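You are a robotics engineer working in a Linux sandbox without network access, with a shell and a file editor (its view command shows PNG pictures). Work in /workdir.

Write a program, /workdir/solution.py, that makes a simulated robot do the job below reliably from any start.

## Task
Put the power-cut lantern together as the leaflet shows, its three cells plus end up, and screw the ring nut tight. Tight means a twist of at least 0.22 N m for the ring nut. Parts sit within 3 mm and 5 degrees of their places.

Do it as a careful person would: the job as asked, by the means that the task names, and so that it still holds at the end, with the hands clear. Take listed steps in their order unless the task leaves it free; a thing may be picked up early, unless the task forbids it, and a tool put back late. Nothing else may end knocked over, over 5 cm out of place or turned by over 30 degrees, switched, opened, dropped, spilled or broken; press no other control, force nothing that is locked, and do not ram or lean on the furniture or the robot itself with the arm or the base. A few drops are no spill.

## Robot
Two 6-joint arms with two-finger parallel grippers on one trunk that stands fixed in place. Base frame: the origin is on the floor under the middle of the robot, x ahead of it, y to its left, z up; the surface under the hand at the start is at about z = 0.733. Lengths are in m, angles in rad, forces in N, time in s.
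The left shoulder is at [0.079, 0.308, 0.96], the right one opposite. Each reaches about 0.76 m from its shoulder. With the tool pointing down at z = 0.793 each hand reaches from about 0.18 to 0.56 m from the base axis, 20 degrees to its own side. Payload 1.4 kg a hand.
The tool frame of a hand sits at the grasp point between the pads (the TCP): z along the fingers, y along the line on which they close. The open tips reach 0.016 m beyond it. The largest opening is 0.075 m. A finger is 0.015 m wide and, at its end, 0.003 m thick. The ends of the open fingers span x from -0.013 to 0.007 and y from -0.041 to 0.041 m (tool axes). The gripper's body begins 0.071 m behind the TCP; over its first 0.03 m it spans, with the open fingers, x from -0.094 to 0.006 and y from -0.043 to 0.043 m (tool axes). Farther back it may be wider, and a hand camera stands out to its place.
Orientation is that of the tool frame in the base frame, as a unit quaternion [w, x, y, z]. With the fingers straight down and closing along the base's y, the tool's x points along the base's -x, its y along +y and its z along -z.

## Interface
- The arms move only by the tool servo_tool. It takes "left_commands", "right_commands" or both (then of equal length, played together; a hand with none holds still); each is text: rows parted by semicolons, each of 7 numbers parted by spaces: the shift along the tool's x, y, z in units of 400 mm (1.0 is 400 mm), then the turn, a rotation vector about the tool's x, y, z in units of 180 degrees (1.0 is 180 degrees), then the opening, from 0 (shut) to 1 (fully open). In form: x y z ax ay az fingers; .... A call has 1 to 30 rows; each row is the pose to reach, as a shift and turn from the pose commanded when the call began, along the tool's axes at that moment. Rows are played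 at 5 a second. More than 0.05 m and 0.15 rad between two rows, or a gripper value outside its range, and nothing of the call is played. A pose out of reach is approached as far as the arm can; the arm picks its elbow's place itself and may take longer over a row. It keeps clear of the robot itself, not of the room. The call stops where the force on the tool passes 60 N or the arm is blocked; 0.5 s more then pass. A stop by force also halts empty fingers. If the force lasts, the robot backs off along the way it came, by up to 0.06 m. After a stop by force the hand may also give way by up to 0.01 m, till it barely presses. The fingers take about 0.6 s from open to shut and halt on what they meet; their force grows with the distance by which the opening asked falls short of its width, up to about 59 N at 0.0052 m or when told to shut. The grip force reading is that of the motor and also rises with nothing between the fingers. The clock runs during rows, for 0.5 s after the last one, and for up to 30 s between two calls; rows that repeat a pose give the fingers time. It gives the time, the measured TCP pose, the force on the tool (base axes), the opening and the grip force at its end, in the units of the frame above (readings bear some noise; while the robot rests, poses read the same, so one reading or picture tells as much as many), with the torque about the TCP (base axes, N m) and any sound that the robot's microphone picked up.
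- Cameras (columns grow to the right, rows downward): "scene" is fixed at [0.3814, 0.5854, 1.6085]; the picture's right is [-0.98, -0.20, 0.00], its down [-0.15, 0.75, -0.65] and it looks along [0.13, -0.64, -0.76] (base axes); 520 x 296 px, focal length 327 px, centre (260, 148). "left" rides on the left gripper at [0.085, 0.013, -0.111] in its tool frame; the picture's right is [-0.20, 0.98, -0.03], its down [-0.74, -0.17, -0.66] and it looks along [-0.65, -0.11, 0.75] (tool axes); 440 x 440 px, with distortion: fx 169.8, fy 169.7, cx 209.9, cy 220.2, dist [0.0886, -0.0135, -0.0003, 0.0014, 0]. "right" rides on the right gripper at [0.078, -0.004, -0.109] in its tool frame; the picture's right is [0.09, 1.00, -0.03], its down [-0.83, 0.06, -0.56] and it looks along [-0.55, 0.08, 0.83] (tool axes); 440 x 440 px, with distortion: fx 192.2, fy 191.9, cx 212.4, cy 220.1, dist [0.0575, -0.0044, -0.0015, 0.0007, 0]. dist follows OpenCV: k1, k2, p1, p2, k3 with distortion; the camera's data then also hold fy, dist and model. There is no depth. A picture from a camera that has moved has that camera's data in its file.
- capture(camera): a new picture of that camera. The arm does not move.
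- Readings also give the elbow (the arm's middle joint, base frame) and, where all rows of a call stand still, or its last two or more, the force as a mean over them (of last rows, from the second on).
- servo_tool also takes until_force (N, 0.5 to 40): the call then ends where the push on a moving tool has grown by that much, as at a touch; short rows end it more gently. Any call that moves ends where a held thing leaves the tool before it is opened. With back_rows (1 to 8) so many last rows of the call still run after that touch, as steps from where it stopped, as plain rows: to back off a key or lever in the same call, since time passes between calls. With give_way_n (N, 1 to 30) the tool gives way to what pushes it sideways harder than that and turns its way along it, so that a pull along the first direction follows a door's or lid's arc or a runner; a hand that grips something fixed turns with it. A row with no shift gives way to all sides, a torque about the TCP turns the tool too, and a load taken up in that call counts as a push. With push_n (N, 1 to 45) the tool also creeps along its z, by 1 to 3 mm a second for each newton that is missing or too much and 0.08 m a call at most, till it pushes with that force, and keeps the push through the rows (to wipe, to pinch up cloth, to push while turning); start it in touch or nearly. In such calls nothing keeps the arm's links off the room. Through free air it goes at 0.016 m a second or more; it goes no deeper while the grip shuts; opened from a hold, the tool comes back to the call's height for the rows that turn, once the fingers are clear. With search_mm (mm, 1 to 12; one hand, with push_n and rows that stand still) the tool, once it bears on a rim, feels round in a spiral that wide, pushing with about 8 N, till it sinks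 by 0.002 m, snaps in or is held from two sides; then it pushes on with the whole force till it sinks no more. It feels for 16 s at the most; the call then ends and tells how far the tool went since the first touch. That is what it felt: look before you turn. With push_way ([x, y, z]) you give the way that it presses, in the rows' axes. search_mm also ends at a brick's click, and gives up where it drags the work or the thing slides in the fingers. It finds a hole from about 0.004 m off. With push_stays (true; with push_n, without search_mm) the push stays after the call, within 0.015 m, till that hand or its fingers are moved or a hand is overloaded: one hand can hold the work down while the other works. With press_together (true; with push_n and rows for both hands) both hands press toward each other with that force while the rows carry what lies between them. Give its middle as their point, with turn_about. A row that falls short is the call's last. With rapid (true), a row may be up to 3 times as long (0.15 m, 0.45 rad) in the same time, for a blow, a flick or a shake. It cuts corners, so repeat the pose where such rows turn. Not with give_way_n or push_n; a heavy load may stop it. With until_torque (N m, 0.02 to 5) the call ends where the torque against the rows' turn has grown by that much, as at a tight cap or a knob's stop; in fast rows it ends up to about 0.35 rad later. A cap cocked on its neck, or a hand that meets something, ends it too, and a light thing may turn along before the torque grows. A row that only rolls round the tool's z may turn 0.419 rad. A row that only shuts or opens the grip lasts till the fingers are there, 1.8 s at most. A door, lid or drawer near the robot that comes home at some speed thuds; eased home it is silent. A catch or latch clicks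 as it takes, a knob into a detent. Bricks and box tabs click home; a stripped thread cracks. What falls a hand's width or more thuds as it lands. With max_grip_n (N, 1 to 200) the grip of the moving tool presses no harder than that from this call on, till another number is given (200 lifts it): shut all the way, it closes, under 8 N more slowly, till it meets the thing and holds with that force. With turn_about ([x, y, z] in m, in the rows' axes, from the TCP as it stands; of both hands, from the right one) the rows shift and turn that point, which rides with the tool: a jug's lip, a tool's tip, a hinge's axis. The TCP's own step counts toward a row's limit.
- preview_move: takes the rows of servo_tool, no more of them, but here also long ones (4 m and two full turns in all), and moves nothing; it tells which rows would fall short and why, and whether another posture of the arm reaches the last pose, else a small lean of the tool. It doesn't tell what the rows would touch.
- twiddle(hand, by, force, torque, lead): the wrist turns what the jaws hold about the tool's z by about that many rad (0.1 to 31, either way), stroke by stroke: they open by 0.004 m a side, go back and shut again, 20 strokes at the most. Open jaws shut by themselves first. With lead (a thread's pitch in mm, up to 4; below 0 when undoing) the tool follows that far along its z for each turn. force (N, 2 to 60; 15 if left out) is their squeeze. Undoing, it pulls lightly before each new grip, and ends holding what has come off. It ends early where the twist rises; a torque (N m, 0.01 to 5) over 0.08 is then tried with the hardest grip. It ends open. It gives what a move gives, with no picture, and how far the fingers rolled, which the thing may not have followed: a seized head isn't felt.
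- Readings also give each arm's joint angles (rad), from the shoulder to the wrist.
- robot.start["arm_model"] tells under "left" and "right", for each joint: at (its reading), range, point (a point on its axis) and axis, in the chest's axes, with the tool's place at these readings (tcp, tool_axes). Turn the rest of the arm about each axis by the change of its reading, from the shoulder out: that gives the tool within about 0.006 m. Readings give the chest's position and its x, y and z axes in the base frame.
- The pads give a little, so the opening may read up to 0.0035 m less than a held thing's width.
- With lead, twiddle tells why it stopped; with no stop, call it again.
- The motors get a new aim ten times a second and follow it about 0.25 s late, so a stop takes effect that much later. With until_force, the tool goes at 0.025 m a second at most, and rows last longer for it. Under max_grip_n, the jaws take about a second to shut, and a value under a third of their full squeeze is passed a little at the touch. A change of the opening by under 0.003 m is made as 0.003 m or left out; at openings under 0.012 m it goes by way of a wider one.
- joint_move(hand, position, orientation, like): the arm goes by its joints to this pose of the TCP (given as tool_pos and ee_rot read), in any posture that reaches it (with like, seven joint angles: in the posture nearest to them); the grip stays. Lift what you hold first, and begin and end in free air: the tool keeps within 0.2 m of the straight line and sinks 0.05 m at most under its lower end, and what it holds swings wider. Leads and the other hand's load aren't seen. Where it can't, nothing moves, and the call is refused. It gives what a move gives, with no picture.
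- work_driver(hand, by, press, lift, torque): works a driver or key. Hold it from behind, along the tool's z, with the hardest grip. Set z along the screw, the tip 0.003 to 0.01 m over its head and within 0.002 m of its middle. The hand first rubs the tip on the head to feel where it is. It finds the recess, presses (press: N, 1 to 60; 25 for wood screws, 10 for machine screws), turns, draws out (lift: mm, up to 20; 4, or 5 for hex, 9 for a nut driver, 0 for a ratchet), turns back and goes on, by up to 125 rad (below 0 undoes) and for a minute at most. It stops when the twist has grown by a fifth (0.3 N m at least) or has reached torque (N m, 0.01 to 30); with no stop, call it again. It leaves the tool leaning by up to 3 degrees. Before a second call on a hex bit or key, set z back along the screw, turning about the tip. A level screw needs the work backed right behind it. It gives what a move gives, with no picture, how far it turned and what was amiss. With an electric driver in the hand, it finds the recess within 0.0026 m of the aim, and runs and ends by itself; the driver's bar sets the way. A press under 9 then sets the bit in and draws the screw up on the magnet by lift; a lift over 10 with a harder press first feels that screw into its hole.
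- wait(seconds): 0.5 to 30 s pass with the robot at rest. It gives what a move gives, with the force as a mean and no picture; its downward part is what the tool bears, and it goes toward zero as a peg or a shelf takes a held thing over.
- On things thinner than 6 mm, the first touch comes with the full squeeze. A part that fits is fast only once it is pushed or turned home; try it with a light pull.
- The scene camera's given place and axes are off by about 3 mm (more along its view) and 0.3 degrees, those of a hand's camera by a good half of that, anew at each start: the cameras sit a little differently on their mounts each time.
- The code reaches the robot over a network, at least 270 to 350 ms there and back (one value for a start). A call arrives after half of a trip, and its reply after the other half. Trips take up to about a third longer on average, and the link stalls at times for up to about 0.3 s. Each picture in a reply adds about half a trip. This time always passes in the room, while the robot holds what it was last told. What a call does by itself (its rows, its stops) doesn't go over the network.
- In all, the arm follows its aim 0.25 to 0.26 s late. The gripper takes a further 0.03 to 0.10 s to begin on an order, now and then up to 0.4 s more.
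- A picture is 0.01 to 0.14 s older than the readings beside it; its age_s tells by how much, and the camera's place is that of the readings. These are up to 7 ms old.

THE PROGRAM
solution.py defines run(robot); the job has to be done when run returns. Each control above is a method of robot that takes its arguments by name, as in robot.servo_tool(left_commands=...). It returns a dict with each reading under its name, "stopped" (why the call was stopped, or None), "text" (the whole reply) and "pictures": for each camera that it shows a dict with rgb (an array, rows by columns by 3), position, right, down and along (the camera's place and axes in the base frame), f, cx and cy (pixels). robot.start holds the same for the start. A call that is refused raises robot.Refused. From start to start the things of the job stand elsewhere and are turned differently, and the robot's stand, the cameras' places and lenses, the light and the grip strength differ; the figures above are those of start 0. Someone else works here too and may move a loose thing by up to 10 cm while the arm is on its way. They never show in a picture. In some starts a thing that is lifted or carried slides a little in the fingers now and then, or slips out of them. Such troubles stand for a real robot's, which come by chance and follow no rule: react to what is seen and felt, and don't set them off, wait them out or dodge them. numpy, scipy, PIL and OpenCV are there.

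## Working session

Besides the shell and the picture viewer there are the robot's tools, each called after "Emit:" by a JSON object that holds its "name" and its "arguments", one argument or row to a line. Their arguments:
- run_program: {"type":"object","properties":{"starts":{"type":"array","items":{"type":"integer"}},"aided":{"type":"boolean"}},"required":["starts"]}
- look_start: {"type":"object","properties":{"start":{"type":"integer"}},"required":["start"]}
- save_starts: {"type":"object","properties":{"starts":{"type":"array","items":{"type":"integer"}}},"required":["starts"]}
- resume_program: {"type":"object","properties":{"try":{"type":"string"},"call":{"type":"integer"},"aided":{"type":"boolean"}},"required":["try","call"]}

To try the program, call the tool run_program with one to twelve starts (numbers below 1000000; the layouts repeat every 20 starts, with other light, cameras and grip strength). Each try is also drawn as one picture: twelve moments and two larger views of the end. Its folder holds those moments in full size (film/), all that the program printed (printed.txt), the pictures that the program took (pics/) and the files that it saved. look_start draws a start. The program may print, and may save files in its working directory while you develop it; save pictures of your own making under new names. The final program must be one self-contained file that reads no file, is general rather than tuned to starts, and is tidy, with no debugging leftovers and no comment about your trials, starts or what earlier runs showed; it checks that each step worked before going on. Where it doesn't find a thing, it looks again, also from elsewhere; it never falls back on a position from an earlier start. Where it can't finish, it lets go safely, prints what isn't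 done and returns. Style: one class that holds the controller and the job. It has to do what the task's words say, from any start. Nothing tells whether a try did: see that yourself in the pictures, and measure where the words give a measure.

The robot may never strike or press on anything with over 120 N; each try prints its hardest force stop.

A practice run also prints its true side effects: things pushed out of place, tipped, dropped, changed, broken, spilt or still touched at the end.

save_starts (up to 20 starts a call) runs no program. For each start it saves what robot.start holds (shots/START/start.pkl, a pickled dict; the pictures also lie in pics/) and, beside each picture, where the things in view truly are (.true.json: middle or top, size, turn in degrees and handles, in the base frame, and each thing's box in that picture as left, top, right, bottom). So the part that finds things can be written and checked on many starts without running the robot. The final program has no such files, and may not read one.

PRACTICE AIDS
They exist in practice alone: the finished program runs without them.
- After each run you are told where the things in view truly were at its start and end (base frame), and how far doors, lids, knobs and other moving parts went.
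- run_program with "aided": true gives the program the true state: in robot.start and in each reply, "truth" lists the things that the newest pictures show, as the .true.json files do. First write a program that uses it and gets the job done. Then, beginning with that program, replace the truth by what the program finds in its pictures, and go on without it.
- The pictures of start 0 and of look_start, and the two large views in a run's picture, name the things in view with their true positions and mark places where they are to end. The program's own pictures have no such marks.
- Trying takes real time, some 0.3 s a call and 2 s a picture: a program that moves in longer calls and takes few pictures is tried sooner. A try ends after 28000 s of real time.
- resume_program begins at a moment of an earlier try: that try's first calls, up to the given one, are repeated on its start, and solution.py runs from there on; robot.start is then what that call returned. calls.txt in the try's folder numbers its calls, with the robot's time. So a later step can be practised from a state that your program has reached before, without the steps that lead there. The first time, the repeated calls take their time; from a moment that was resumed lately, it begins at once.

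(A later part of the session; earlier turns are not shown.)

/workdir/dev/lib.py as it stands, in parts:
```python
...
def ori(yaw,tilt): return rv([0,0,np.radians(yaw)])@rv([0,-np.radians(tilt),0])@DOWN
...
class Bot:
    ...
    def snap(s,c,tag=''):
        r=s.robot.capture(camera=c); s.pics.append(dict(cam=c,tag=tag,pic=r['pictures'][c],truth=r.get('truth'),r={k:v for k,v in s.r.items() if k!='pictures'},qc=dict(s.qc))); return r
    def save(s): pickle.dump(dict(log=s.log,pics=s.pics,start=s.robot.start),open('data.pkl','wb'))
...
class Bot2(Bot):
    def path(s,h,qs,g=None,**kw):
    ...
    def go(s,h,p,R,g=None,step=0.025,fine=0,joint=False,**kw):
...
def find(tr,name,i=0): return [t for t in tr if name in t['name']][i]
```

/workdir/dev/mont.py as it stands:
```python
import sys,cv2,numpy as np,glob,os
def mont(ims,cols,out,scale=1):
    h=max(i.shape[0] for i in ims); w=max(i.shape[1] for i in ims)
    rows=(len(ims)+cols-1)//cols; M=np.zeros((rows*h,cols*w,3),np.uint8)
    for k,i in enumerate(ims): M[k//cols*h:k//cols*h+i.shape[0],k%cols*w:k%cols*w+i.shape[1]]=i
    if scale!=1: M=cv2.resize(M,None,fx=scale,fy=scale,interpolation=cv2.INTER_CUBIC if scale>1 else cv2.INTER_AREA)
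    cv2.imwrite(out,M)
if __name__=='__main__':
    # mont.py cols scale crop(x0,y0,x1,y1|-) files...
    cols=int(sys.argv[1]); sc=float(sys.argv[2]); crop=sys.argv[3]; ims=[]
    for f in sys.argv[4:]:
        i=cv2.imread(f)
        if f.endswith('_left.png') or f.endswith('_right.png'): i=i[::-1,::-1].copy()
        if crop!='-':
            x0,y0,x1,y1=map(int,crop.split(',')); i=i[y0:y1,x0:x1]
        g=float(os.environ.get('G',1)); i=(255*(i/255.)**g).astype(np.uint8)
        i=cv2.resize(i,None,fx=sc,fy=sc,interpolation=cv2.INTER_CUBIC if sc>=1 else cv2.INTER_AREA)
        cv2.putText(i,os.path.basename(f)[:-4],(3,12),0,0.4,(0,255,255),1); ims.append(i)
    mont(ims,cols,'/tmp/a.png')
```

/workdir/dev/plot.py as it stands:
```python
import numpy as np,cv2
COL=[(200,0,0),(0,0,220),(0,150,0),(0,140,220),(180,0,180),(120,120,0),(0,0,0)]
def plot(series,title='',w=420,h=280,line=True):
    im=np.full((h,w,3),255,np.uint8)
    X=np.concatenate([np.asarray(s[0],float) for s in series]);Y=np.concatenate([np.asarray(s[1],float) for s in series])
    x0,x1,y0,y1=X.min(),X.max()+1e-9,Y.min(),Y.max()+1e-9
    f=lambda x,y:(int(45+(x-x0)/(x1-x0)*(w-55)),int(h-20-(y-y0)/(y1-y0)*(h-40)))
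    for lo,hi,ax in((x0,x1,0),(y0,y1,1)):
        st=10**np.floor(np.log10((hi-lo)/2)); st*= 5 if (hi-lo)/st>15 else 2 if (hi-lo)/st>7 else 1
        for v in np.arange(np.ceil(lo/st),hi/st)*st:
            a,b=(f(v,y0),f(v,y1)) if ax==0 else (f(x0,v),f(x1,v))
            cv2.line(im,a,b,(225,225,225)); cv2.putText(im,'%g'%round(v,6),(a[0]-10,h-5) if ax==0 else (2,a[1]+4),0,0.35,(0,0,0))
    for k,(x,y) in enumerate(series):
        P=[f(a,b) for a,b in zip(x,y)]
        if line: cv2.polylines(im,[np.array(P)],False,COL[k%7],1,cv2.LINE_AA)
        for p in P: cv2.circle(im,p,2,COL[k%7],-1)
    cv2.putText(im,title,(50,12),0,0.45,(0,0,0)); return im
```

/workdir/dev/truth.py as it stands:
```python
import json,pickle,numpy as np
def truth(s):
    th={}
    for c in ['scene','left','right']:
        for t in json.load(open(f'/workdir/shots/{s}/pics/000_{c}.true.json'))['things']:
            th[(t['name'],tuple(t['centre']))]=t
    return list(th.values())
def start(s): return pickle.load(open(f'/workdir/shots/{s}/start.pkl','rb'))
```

View /tmp/a.png

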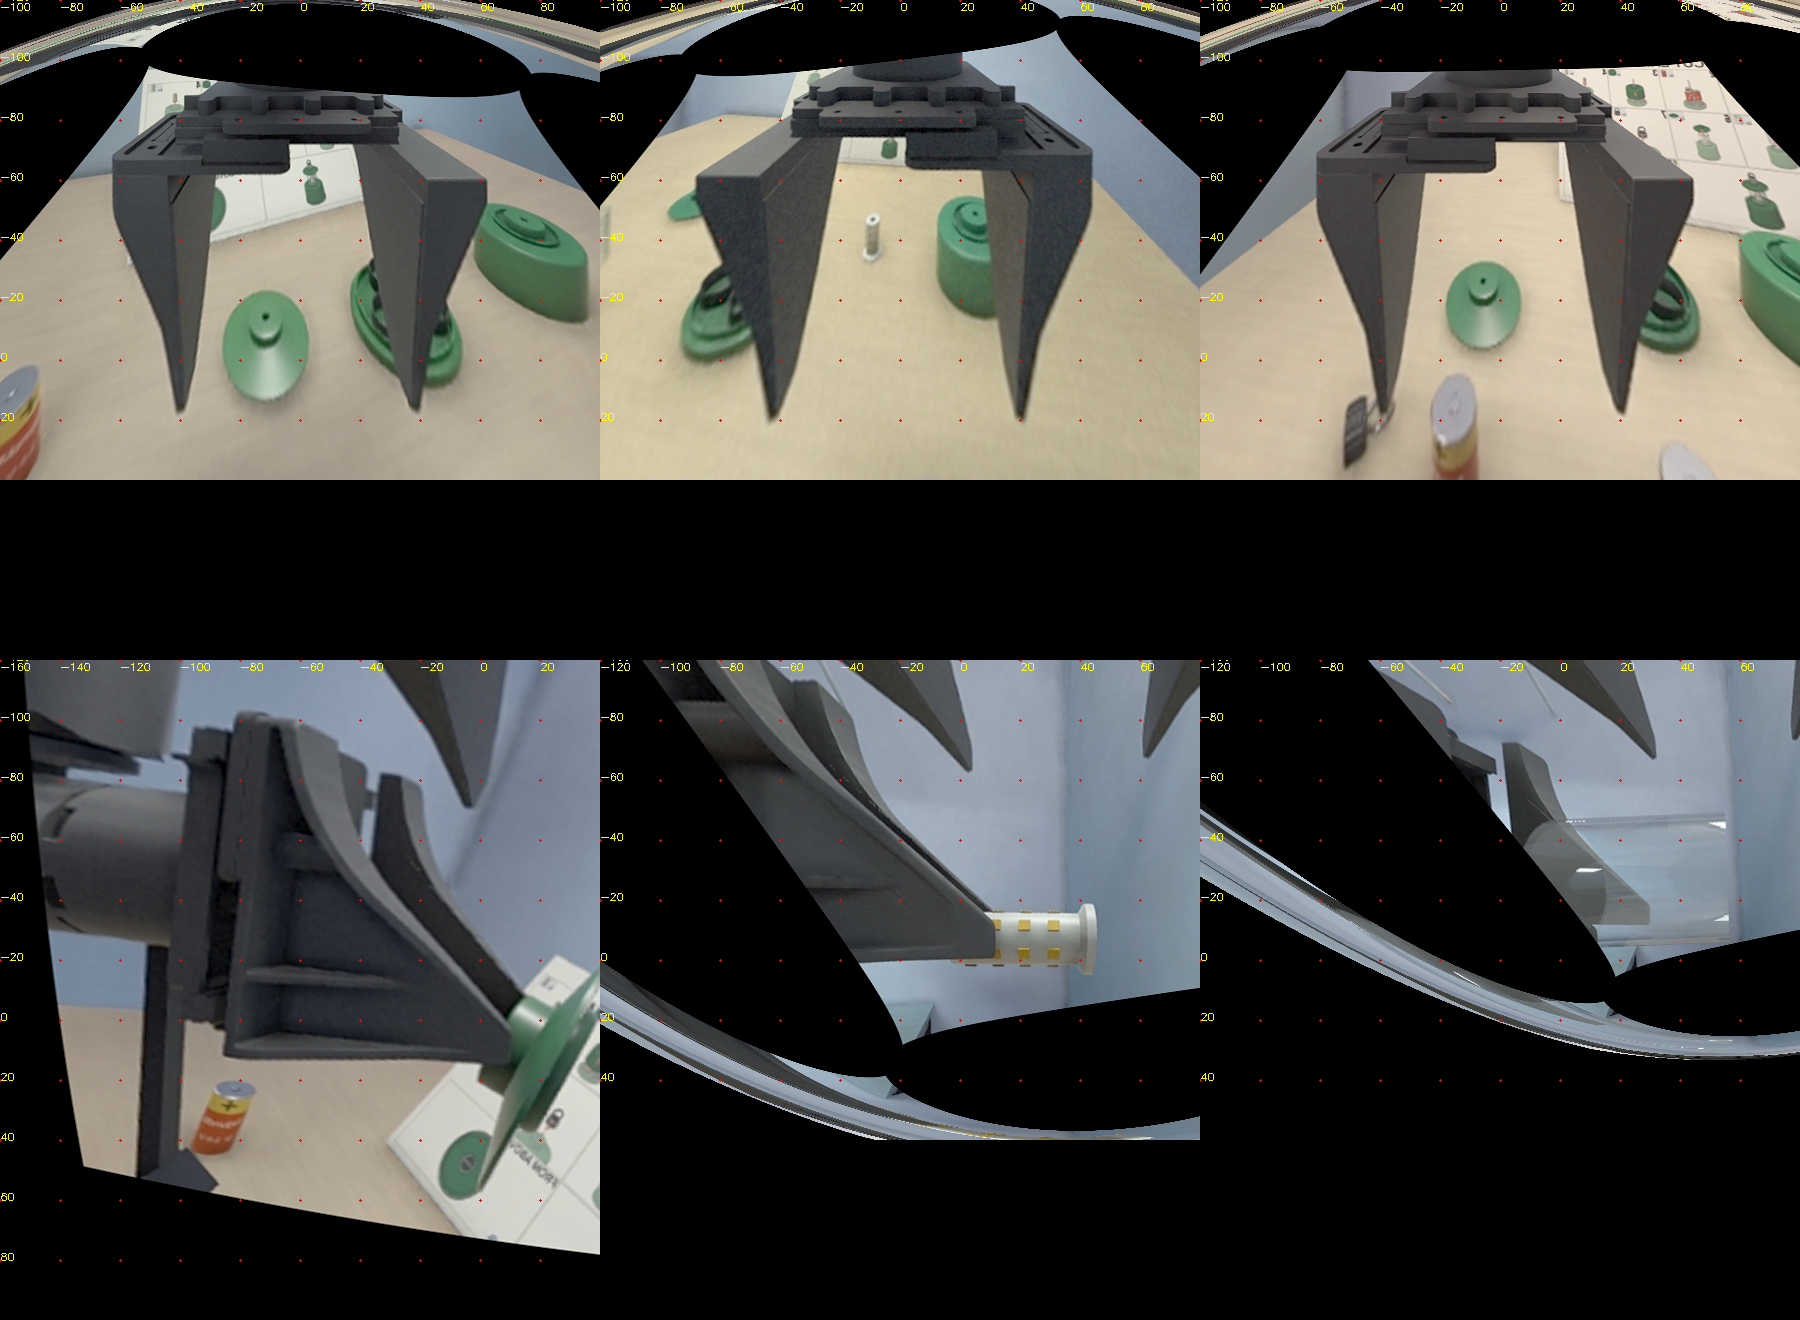

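```bash
cd /workdir/dev; python3 -c "
from lib import *
for R in ('007','008'):
  d=pickle.load(open(f'../runs/{R}_start2/data.pkl','rb')); base=set(d['start'])
  for i,l in enumerate(d['log']):
    x={k:v for k,v in l['r'].items() if k not in base and 'joints allow' not in k and 'mean force' not in k}
    if x: print(R,i,l['h'],str(x)[:330],np.round((l['qs'][-1]-l['q'])*1000))
" | head -24
```

```text
007 52 left {'left hand out of reach, approached as far as the arm can': 'row 12 (row 12: joint 4 at its end (1 is at the shoulder); short by 0.009 m and 0.017 rad)'} [  -0.   72. -150.   57.  -12.   -6.]
007 59 left {'left hand out of reach, approached as far as the arm can': 'row 12 (row 12: joint 4 at its end (1 is at the shoulder); short by 0.005 m and 0.0 rad)'} [ -16.   57. -153.   49.   24.  -20.]
007 77 right {'right hand out of reach, approached as far as the arm can': 'row 13 (row 13: joint 4 at its end (1 is at the shoulder); short by 0.005 m and 0.0 rad)'} [ 11.  31. -90.  51. -19.  -5.]
008 27 left {'left hand out of reach, approached as far as the arm can': 'row 7 (row 7: joint 4 at its end (1 is at the shoulder); short by 0.004 m and 0.035 rad)'} [  13.  105. -160.  -63.   49.  117.]
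008 30 left {'heard': 'thud', 'stopped in row 15 (left hand)': 'the held thing left the tool; the commanded pose is now the measured one'} [  37. -110.  899.  -26.   96.  -64.]
008 31 left {'left hand out of reach, approached as far as the arm can': "row 7 (row 7: the arm can't take that pose from this posture; short by 0.01 m and 0.035 rad)"} [  394. -1085.  2223.  -188.   871. -1731.]
008 35 left {'left hand out of reach, approached as far as the arm can': "row 1 (row 1: the arm can't take that pose from this posture; short by 0.035 m and 0.122 rad)"} [  -53.  -875.   828.  1789.   251. -1647.]
008 37 left {'left hand out of reach, approached as far as the arm can': "row 6 (row 6: the arm can't take that pose from this posture; short by 0.008 m and 0.052 rad)"} [  -86.  -551.   936.  1238.   917. -1408.]
008 38 left {'left hand out of reach, approached as far as the arm can': "row 1 (row 1: the arm can't take that pose from this posture; short by 0.029 m and 0.122 rad)"} [ -121.  -657.   922.   953.   243. -1151.]
008 39 left {'left hand out of reach, approached as far as the arm can': 'row 13 (row 13: the arm is stretched; short by 0.005 m and 0.017 rad)'} [-207. -473.  964.  159.  665. -573.]
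008 41 left {'left hand out of reach, approached as far as the arm can': 'row 1 (row 1: the arm is stretched; short by 0.031 m and 0.087 rad)'} [-220. -605.  583.  584.  662. -572.]
008 42 left {'left hand out of reach, approached as far as the arm can': 'row 1 (row 1: the arm is stretched; short by 0.031 m and 0.087 rad)'} [ -439. -1538.  1587.   722.   626.  -536.]
008 64 left {'left hand out of reach, approached as far as the arm can': 'row 1 (row 1: the arm is stretched; short by 0.016 m and 0.035 rad)', 'the left forearm leant on something, up to 4 N': ''} [ -132. -1450.  1272.   288.    41.  -792.]
008 66 left {'left hand out of reach, approached as far as the arm can': 'row 1 (row 1: the arm is stretched; short by 0.016 m and 0.035 rad)'} [  -21. -1328.  1287.   117.   171.  -757.]
008 67 right {'right hand out of reach, approached as far as the arm can': 'row 6 (row 6: the arm would meet the other arm; short by 0.008 m and 0.07 rad)'} [ 45. 282. 294. -26. 462.  83.]
008 68 right {'right hand out of reach, approached as far as the arm can': 'row 2 (row 2: joint 4 at its end (1 is at the shoulder); short by 0.024 m and 0.105 rad)'} [  329.  -766.   712.   847.  1315. -1296.]
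008 69 left {'left hand out of reach, approached as far as the arm can': 'row 1 (row 1: the arm is stretched; short by 0.032 m and 0.07 rad)'} [ -150. -1502.  1189.   373.    20.  -836.]
008 70 left {'left hand out of reach, approached as far as the arm can': 'row 1 (row 1: the arm is stretched; short by 0.033 m and 0.052 rad)'} [ -354. -1456.  1553.   636.   577.  -449.]
008 72 right {'right hand out of reach, approached as far as the arm can': 'row 1 (row 1: joint 4 at its end (1 is at the shoulder); short by 0.017 m and 0.105 rad)'} [  129.  -410.   -30.  2463.   762. -1430.]
008 74 right {'right hand out of reach, approached as far as the arm can': 'row 3 (row 3: the arm would meet the other arm; short by 0.011 m and 0.07 rad)', 'the left forearm leant on something, up to 5 N': ''} [ 160.  229.  282.  430. 1005.   -5.]
008 75 right {'right hand out of reach, approached as far as the arm can': 'row 1 (row 1: the arm would meet the other arm; short by 0.004 m and 0.017 rad)', 'the left forearm leant on something, up to 5 N': ''} [ 162.  243.  277.  444. 1024.   -4.]
008 76 right {'right hand out of reach, approached as far as the arm can': 'row 1 (row 1: the arm would meet the other arm; short by 0.026 m and 0.122 rad)', 'the left forearm leant on something, up to 5 N': ''} [148. 222. 298. 377. 955. -43.]
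008 77 right {'right hand out of reach, approached as far as the arm can': 'row 1 (row 1: the arm would meet the other arm; short by 0.011 m and 0.052 rad)', 'the left forearm leant on something, up to 5 N': ''} [ 162.  289.  288.  388. 1023.   -7.]
008 78 right {'the left forearm leant on something, up to 5 N': '', 'heard': 'thud'} [ 162.  286.  294.  431. 1065.  -14.]
```

```bash
mkdir -p /workdir/src; cd /workdir; cat > dev/kin2.py <<'E'
import numpy as np
from scipy.spatial.transform import Rotation
def spin(axis, angle):
    return Rotation.from_rotvec(np.multiply.outer(angle, np.eye(3)[axis])).as_matrix()
LEVEL=np.array([[0.,0,1],[0,1,0],[-1,0,0]])
UPPER,FORE,BEND,WRIST,GRASP=0.264,np.hypot(.245,.06),np.arctan2(.06,.245),0.074,np.array([.044,0,.1663])
def origin(side): return np.array([.06,.3*side,.9602])
def fk(side,q):
    yaw,a,b,c,d,e=np.asarray(q).T; pitch=a+b+c-np.pi/2
    r=np.cumsum([.02+0*a,UPPER*np.sin(a),FORE*np.sin(a+b-BEND),WRIST*np.cos(pitch)],0)
    z=np.cumsum([0*a,UPPER*np.cos(a),FORE*np.cos(a+b-BEND),-WRIST*np.sin(pitch)],0)
    J=origin(side)+np.stack([r*np.cos(yaw),r*np.sin(yaw),z],-1)
    R=spin(2,yaw)@spin(1,pitch)@spin(2,d)@spin(0,e)@LEVEL
    return J[3]+R@GRASP,R,J
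def ik(side,p,R):
    c=p-R@GRASP-origin(side); yaw=np.arctan2(c[...,1],c[...,0])
    M=spin(2,-yaw)@R@LEVEL.T
    pitch=np.arctan2(-M[...,2,0],M[...,0,0]); d=np.arcsin(np.clip(M[...,1,0],-1,1)); e=np.arctan2(-M[...,1,2],M[...,1,1])
    r=np.hypot(c[...,0],c[...,1])-.02-WRIST*np.cos(pitch); z=c[...,2]+WRIST*np.sin(pitch)
    with np.errstate(invalid='ignore'): k=np.arccos((r*r+z*z-UPPER**2-FORE**2)/(2*UPPER*FORE))
    a=np.arctan2(r,z)-np.arctan2(FORE*np.sin(k),UPPER+FORE*np.cos(k))
    return np.stack([yaw,a,k+BEND,pitch+np.pi/2-a-k-BEND,d,e],-1)
def conv(side,j): return np.array([-side*j[0],j[1],j[3],j[4],side*(j[5]-np.pi/2),-side*j[6]])
LO=np.array([-2,-1.4,.45,-1.45,-1.4,-1.95]); HI=np.array([2,1.95,2.9,1.45,1.4,1.95])
def hand_pts():
    P=[]
    for z in np.arange(16,-90,-10):
        xb=max(-94,-6-(16-z)*.85 if z>-42 else -94); t=3+max(0,-z)*.4 if z>-50 else 24
        for x in np.linspace(7,xb,int((7-xb)/12)+2):
            for y in ((37.5,37.5+t) if z>-60 else (0,20,40,62)): P+=[(x,y,z,3),(x,-y,z,3)]
    P+=[(-44,0,z,36) for z in range(-100,-200,-20)]+[(-90,0,-166,36)]+[(x,0,-110,12) for x in range(0,90,15)]+[(92,0,-118,26)]
    return np.array(P)/1000
HP=hand_pts()
def clearance(side,q,things,z0):
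    p,R,J=fk(side,q); X=p[:,None]+np.einsum('nij,kj->nki',R,HP[:,:3]); rad=np.r_[HP[:,3],[.05]*12]
    X=np.concatenate([X]+[(J[i]*(1-u)+J[i+1]*u)[:,None] for i,us in((1,np.linspace(0,1,9)),(2,(.3,.6,1))) for u in us],1)
    d=(X[...,2]-z0-rad).min(1)
    for t in things:
        c=t['centre']; r=t['size'][0]/2; top=t['foot_top_z'][1]
        if t['name']=='leaflet':
            a=np.radians(t['yaw']); L=(X-c)@spin(2,a); e=np.abs(L)-np.array(t['size'])/2
            d=np.minimum(d,(np.linalg.norm(np.maximum(e,0),axis=-1)-rad).min(1)); continue
        for r,top in ([(r,z0+.03),(.004,top)] if 'base' in t['name'] else [(r,top)]):
            d=np.minimum(d,(np.hypot(np.maximum(np.hypot(X[...,0]-c[0],X[...,1]-c[1])-r,0),np.maximum(X[...,2]-top,0))-rad).min(1))
    d=np.minimum(d,(X[:,:len(HP),0]-rad[:len(HP)]-.17).min(1))
    return d
E
cat > solution.py <<'E'
import sys; sys.path.insert(0,'/workdir/dev')
from lib import *
import kin2 as K
def run(robot):
    b=Bot2(robot); T=robot.start['truth']; z0=T[0]['foot_top_z'][0]; rng=np.random.default_rng(3)
    def home(h): b.go(h,[0.28,0.36 if h=='left' else -0.36,1.08],ori(0,35))
    home('left'); home('right'); T=b.snap('scene')['truth']+T
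    base=np.array(find(T,'base')['centre'])
    for h,side in (('left',1),('right',-1)):
        n=0
        def un(q): return np.array([-side*q[0],q[1],q[2],q[3],side*q[4]+np.pi/2,-side*q[5]])
        while n<28:
            q0=K.conv(side,b.r[h+'_joint angles'])
            y=rng.uniform(-110,110); tl=rng.uniform(-10,60); R=ori(y,tl)
            p=np.r_[base[:2]+rng.uniform(-.2,.2,2),z0+rng.uniform(.03,.33)]
            if p[0]>base[0]+.02: continue
            c=R.T@(np.r_[base[:2],z0]-p)-[.081,0,-.109]; ang=np.degrees(np.arctan2(-c[0],c[2]))
            if not(5<ang<32 and abs(c[1])<.5*np.hypot(c[0],c[2])): continue
            q=K.ik(side,p,R)
            if not((q>K.LO)&(q<K.HI)).all(): continue
            m=int(np.abs(q-q0).sum()/.12)+5; u=np.linspace(0,1,m+1)[1:]; u=u-.7*np.sin(2*np.pi*u)/2/np.pi; qs=q0+np.outer(u,q-q0)
            if K.clearance(side,q0+np.outer(np.linspace(.1,1,40),q-q0),T,z0).min()<.025 or np.abs(K.fk(side,qs)[2][...,1]).max()>.42: continue
            b.path(h,[un(x) for x in qs]); T=b.snap(h)['truth']+T[-25:]; n+=1
            if 'out of reach' in b.r['text']: print('short')
        home(h)
    b.save()
E
```

```text
(no output)
```

Emit:
{"name": "run_program", "arguments": {
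  "starts": [2,4,13,16],
  "aided": true
}}

```text
start 2: the simulator could not run this start; take another

start 4: the simulator could not run this start; take another

start 13: the simulator could not run this start; take another

start 16: the simulator could not run this start; take another
```

```bash
cd /workdir; ls runs dev; for d in $(ls -d runs/* | tail -4); do echo $d; ls $d; tail -3 $d/printed.txt | cut -c1-200; ls $d/pics | wc -l; done; ps aux | head -20
```

```text
dev:
__pycache__
kin.py
kin2.py
lib.py
mont.py
plot.py
truth.py

runs:
003_start0
005_start0
005_start1
006_start0
007_start2
008_start2
009_start13
009_start16
009_start2
009_start4
runs/009_start13
pics
printed.txt
solution.py
8
runs/009_start16
pics
printed.txt
solution.py
8
runs/009_start2
pics
printed.txt
solution.py
8
runs/009_start4
pics
printed.txt
solution.py
8
USER       PID %CPU %MEM    VSZ   RSS TTY      STAT START   TIME COMMAND
root         1  0.2  0.3  64684 12960 ?        S<Ll 06:51   1:03 /process_api --firecracker-init --addr 0.0.0.0:2024 --max-ws-buffer-size 32768 --block-local-connections --log-vsock-port 5002 --control-vsock-port 5001 --listen-vsock-port 2024 --tcp-readiness-only --auth-required
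root         2  0.0  0.0      0     0 ?        S    06:51   0:00 [kthreadd]
root         3  0.0  0.0      0     0 ?        S    06:51   0:00 [pool_workqueue_release]
root         4  0.0  0.0      0     0 ?        I<   06:51   0:00 [kworker/R-rcu_gp]
root         5  0.0  0.0      0     0 ?        I<   06:51   0:00 [kworker/R-sync_wq]
root         6  0.0  0.0      0     0 ?        I<   06:51   0:00 [kworker/R-kvfree_rcu_reclaim]
root         7  0.0  0.0      0     0 ?        I<   06:51   0:00 [kworker/R-slub_flushwq]
root         8  0.0  0.0      0     0 ?        I<   06:51   0:00 [kworker/R-netns]
root         9  0.0  0.0      0     0 ?        I    06:51   0:01 [kworker/0:0-events]
root        10  0.0  0.0      0     0 ?        I<   06:51   0:00 [kworker/0:0H-kblockd]
root        13  0.0  0.0      0     0 ?        I<   06:51   0:00 [kworker/R-mm_percpu_wq]
root        14  0.0  0.0      0     0 ?        S    06:51   0:00 [ksoftirqd/0]
root        15  0.0  0.0      0     0 ?        I    06:51   0:00 [rcu_preempt]
root        16  0.0  0.0      0     0 ?        S    06:51   0:00 [rcu_exp_par_gp_kthread_worker/0]
root        17  0.0  0.0      0     0 ?        S    06:51   0:00 [rcu_exp_gp_kthread_worker]
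root        18  0.0  0.0      0     0 ?        S    06:51   0:00 [migration/0]
root        19  0.0  0.0      0     0 ?        I<   06:51   0:00 [kworker/R-vmap_drain]
root        20  0.0  0.0      0     0 ?        I<   06:51   0:00 [kworker/R-vmap_drain_helpers]
root        21  0.0  0.0      0     0 ?        S    06:51   0:00 [cpuhp/0]
```

```bash
cd /workdir; ps aux | grep -i python | grep -v grep | cut -c1-150
cat >> dev/lib.py <<'E'
def watchdog(seconds):
    import threading,os,sys,faulthandler
    def end():
        print('WATCHDOG',flush=True); faulthandler.dump_traceback(file=open('watchdog.txt','w')); os._exit(1)
    t=threading.Timer(seconds,end); t.daemon=True; t.start()
E
cat > dev/calposes.py <<'E'
from lib import *; import kin2 as K; from truth import *
def plan(T,side,count=26,why=None):
    z0=T[0]['foot_top_z'][0]; rng=np.random.default_rng(3); base=np.array(find(T,'base')['centre'])
    q0=home=K.ik(side,np.array([0.36,0.36*side,1.05]),ori(0,25)); out=[]; why=[0]*5
    for it in range(12000):
        y=rng.uniform(-110,110); tl=rng.uniform(-10,60); R=ori(y,tl)
        p=np.r_[base[:2]+rng.uniform(-.2,.2,2),z0+rng.uniform(.03,.33)]
        if p[0]>base[0]+.02: continue
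        c=R.T@(np.r_[base[:2],z0]-p)-[.081,0,-.109]; ang=np.degrees(np.arctan2(-c[0],c[2]))
        if not(0<ang<30 and abs(c[1])<.5*np.hypot(c[0],c[2])): why[0]+=1; continue
        q=K.ik(side,p,R)
        if not((q>K.LO)&(q<K.HI)).all(): why[1]+=1; continue
        ok=lambda a,b: K.clearance(side,np.linspace(a,b,40),T,z0).min()>.025 and np.abs(K.fk(side,np.linspace(a,b,9))[2][...,1]).max()<.44
        if not ok(q0,q) or (len(out)==count-1 and not ok(q,home)): why[2]+=1; continue
        out.append(q); q0=q
        if len(out)==count: break
    print(len(out),why); return out+[home]
if __name__=='__main__':
    T=truth(2); print('old home clearance',K.clearance(1,K.ik(1,np.array([.28,.36,1.08]),ori(0,35))[None],T,.73))
    P={}
    for s in (2,4,13,16):
        T=truth(s); P[tuple(find(T,'base')['centre'])]={sd:plan(T,sd) for sd in (1,-1)}
    pickle.dump(P,open('calposes.pkl','wb'))
E
cd dev; timeout 300 python3 calposes.py
```

```text
old home clearance [-0.059]
26 [287, 107, 19, 0, 0]
26 [179, 60, 13, 0, 0]
26 [279, 107, 14, 0, 0]
26 [155, 55, 8, 0, 0]
26 [338, 154, 5, 0, 0]
26 [135, 40, 9, 0, 0]
26 [187, 53, 23, 0, 0]
26 [217, 71, 17, 0, 0]
```

```bash
cd /workdir; cat > solution.py <<'E'
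import sys; sys.path.insert(0,'/workdir/dev')
from lib import *
import kin2 as K
def run(robot):
    watchdog(900)
    b=Bot2(robot); T=robot.start['truth']
    P=pickle.load(open('/workdir/dev/calposes.pkl','rb'))[tuple(find(T,'base')['centre'])]
    for h,side in (('left',1),('right',-1)): b.go(h,[0.36,0.36*side,1.05],ori(0,25))
    b.snap('scene')
    for h,side in (('left',1),('right',-1)):
        def un(q): return np.array([-side*q[0],q[1],q[2],q[3],side*q[4]+np.pi/2,-side*q[5]])
        for q in P[side]:
            q0=K.conv(side,b.r[h+'_joint angles'])
            m=int(np.abs(q-q0).sum()/.15)+5; u=np.linspace(0,1,m+1)[1:]; u=u-.7*np.sin(2*np.pi*u)/2/np.pi
            b.path(h,[un(x) for x in q0+np.outer(u,q-q0)]); b.snap(h)
            if 'out of reach' in b.r['text']: print('short')
    b.save()
E
```

```text
(no output)
```

Emit:
{"name": "run_program", "arguments": {
  "starts": [2,4,13,16],
  "aided": true
}}

```text
start 2: the program ran to its end; ended at 387 s after 126 calls; force stops 0; side effects: none; picture: runs/010_start2/film.png
truly, at the start (base frame, m): lantern base middle [0.543, -0.037, 0.822], turned 20.0 degrees; dry cell middle [0.447, 0.119, 0.76], turned -84.0 degrees; dry cell middle [0.292, -0.274, 0.76], turned -2.0 degrees; dry cell middle [0.459, -0.387, 0.76], turned -174.0 degrees; battery housing middle [0.587, 0.159, 0.769], turned 169.0 degrees; light tower middle [0.46, 0.271, 0.755], turned 115.0 degrees; lantern globe middle [0.372, 0.113, 0.764], turned 37.0 degrees; lantern hood middle [0.529, -0.192, 0.744], turned -55.0 degrees; ring nut middle [0.343, -0.07, 0.744], turned -148.0 degrees; leaflet middle [0.774, -0.219, 0.863], turned -107.0 degrees
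truly, at the end (base frame, m): lantern base middle [0.543, -0.037, 0.822], turned 20.0 degrees; dry cell middle [0.447, 0.119, 0.76], turned -84.0 degrees; dry cell middle [0.292, -0.274, 0.76], turned -2.0 degrees; dry cell middle [0.459, -0.387, 0.76], turned -174.0 degrees; battery housing middle [0.587, 0.159, 0.769], turned 169.0 degrees; light tower middle [0.46, 0.271, 0.755], turned 115.0 degrees; lantern globe middle [0.372, 0.113, 0.764], turned 37.0 degrees; lantern hood middle [0.529, -0.192, 0.744], turned -55.0 degrees; ring nut middle [0.343, -0.07, 0.744], turned -148.0 degrees

start 4: the program ran to its end; ended at 411 s after 133 calls; force stops 0; side effects: none; picture: runs/010_start4/film.png
truly, at the start (base frame, m): lantern base middle [0.568, -0.028, 0.82], turned -97.0 degrees; dry cell middle [0.469, 0.011, 0.758], turned -123.0 degrees; dry cell middle [0.441, -0.112, 0.758], turned 158.0 degrees; dry cell middle [0.381, -0.28, 0.758], turned -84.0 degrees; battery housing middle [0.489, 0.131, 0.767], turned -171.0 degrees; light tower middle [0.425, -0.048, 0.753], turned 147.0 degrees; lantern globe middle [0.325, 0.247, 0.762], turned 16.0 degrees; lantern hood middle [0.611, -0.311, 0.742], turned 89.0 degrees; ring nut middle [0.594, -0.202, 0.742], turned 34.0 degrees
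truly, at the end (base frame, m): lantern base middle [0.568, -0.028, 0.82], turned -97.0 degrees; dry cell middle [0.469, 0.011, 0.758], turned -123.0 degrees; dry cell middle [0.441, -0.112, 0.758], turned 158.0 degrees; dry cell middle [0.381, -0.28, 0.758], turned -84.0 degrees; battery housing middle [0.489, 0.131, 0.767], turned -171.0 degrees; light tower middle [0.425, -0.048, 0.753], turned 147.0 degrees; lantern globe middle [0.325, 0.247, 0.762], turned 16.0 degrees; lantern hood middle [0.611, -0.311, 0.742], turned 89.0 degrees; ring nut middle [0.594, -0.202, 0.742], turned 34.0 degrees

start 13: the program ran to its end; ended at 420 s after 134 calls; force stops 0; side effects: none; picture: runs/010_start13/film.png
truly, at the start (base frame, m): lantern base middle [0.559, -0.124, 0.823], turned -3.0 degrees; dry cell middle [0.537, 0.14, 0.762], turned 41.0 degrees; dry cell middle [0.514, -0.239, 0.762], turned 3.0 degrees; dry cell middle [0.412, -0.244, 0.762], turned -180.0 degrees; battery housing middle [0.636, 0.082, 0.77], turned -121.0 degrees; light tower middle [0.47, 0.012, 0.756], turned 38.0 degrees; lantern globe middle [0.46, 0.131, 0.765], turned -69.0 degrees; lantern hood middle [0.415, -0.102, 0.745], turned 64.0 degrees; ring nut middle [0.565, -0.301, 0.745], turned -74.0 degrees
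truly, at the end (base frame, m): lantern base middle [0.559, -0.124, 0.823], turned -3.0 degrees; dry cell middle [0.537, 0.14, 0.762], turned 41.0 degrees; dry cell middle [0.514, -0.239, 0.762], turned 3.0 degrees; dry cell middle [0.412, -0.244, 0.762], turned -180.0 degrees; battery housing middle [0.636, 0.082, 0.77], turned -121.0 degrees; light tower middle [0.47, 0.012, 0.756], turned 38.0 degrees; lantern globe middle [0.46, 0.131, 0.765], turned -69.0 degrees; lantern hood middle [0.415, -0.102, 0.745], turned 64.0 degrees; ring nut middle [0.565, -0.301, 0.745], turned -74.0 degrees

start 16: the program ran to its end; ended at 366 s after 125 calls; force stops 0; side effects: none; picture: runs/010_start16/film.png
truly, at the start (base frame, m): lantern base middle [0.475, 0.075, 0.818], turned 22.0 degrees; dry cell middle [0.544, -0.075, 0.757], turned 17.0 degrees; dry cell middle [0.629, 0.261, 0.757], turned 116.0 degrees; dry cell middle [0.398, 0.447, 0.757], turned 31.0 degrees; battery housing middle [0.529, 0.361, 0.765], turned -73.0 degrees; light tower middle [0.459, 0.262, 0.751], turned -120.0 degrees; lantern globe middle [0.521, -0.141, 0.76], turned -24.0 degrees; lantern hood middle [0.662, 0.003, 0.74], turned 54.0 degrees; ring nut middle [0.476, -0.047, 0.74], turned 11.0 degrees
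truly, at the end (base frame, m): lantern base middle [0.565, 0.093, 0.818], turned 21.0 degrees; dry cell middle [0.544, -0.075, 0.757], turned 17.0 degrees; dry cell middle [0.629, 0.261, 0.757], turned 116.0 degrees; dry cell middle [0.398, 0.447, 0.757], turned 31.0 degrees; battery housing middle [0.529, 0.361, 0.765], turned -73.0 degrees; light tower middle [0.459, 0.262, 0.751], turned -120.0 degrees; lantern globe middle [0.521, -0.141, 0.76], turned -24.0 degrees; lantern hood middle [0.662, 0.003, 0.74], turned 54.0 degrees; ring nut middle [0.476, -0.047, 0.74], turned 11.0 degrees
```

```bash
cd /workdir; ls runs | tail -4; python3 dev/mont.py 8 0.5 - $(ls runs/01*_start4/pics/*t.png | tail -n +3 | head -32)
```

```text
010_start13
010_start16
010_start2
010_start4
```

View /tmp/a.png

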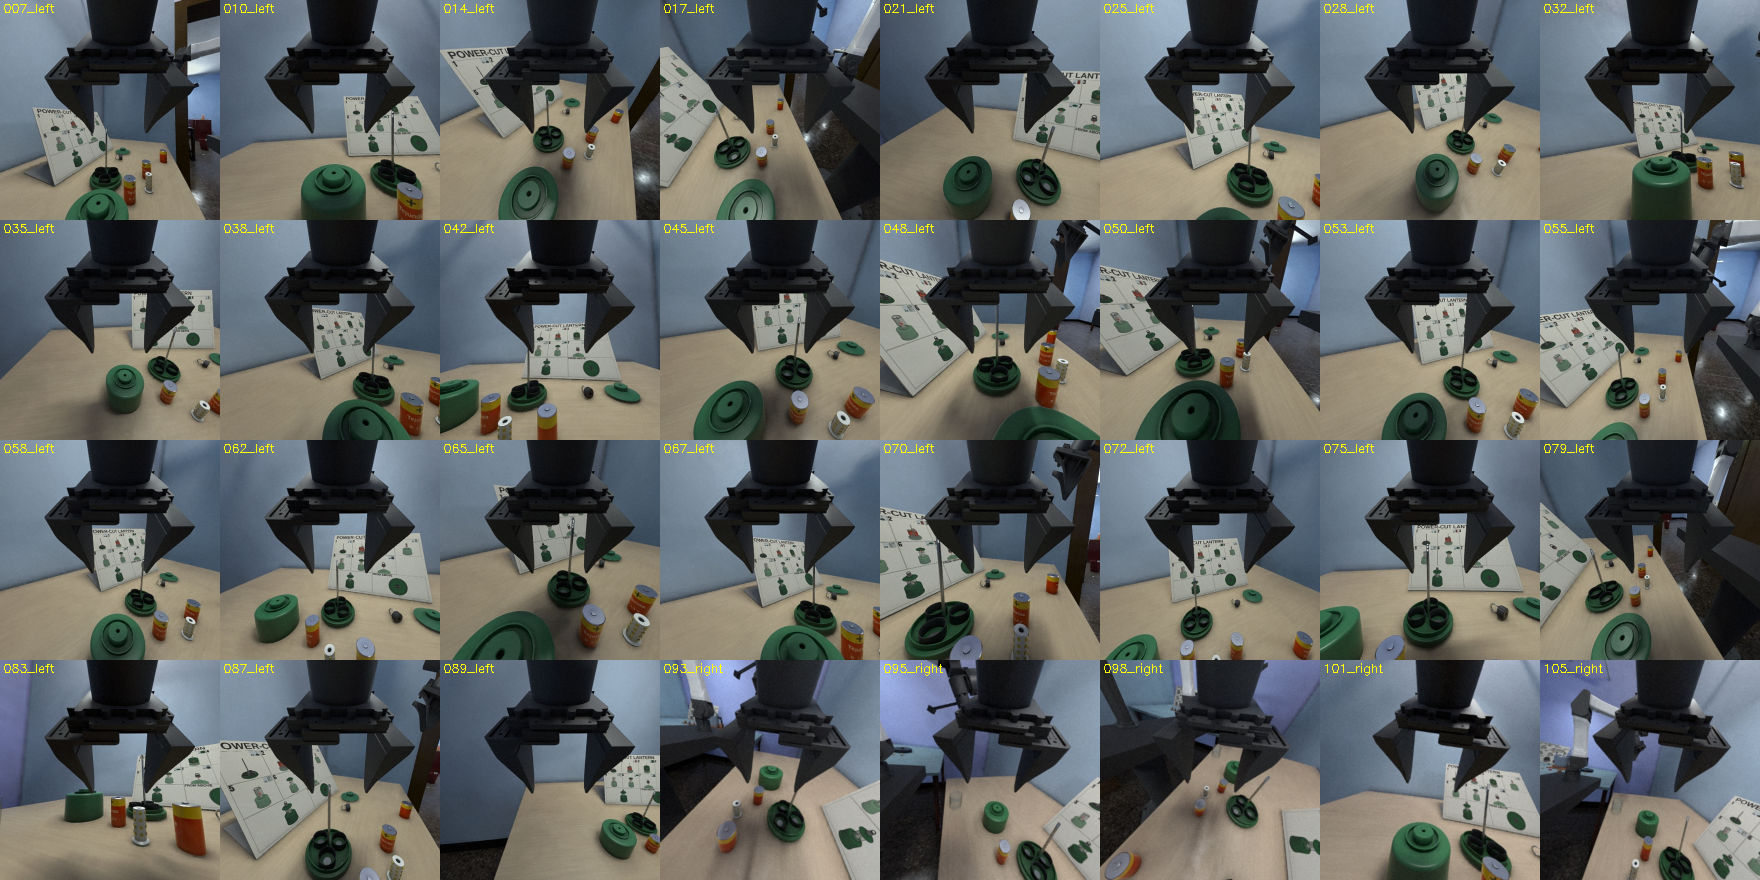

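```bash
cd /workdir; python3 -c "
import cv2,numpy as np,sys
sys.path.insert(0,'dev'); from mont import mont
ims=[]
for f,x,y in (('070',0,310),('048',100,250),('083',110,270),('087',100,310),('032',60,300),('010',150,310)):
    i=cv2.imread(f'runs/010_start4/pics/{f}_left.png')[::-1,::-1][y:y+130,x:x+220]
    ims.append(cv2.resize((255*(i/255.)**.55).astype(np.uint8),None,fx=3.5,fy=3.5,interpolation=cv2.INTER_CUBIC))
mont(ims,2,'/tmp/a.png')"
```

```text
(no output)
```

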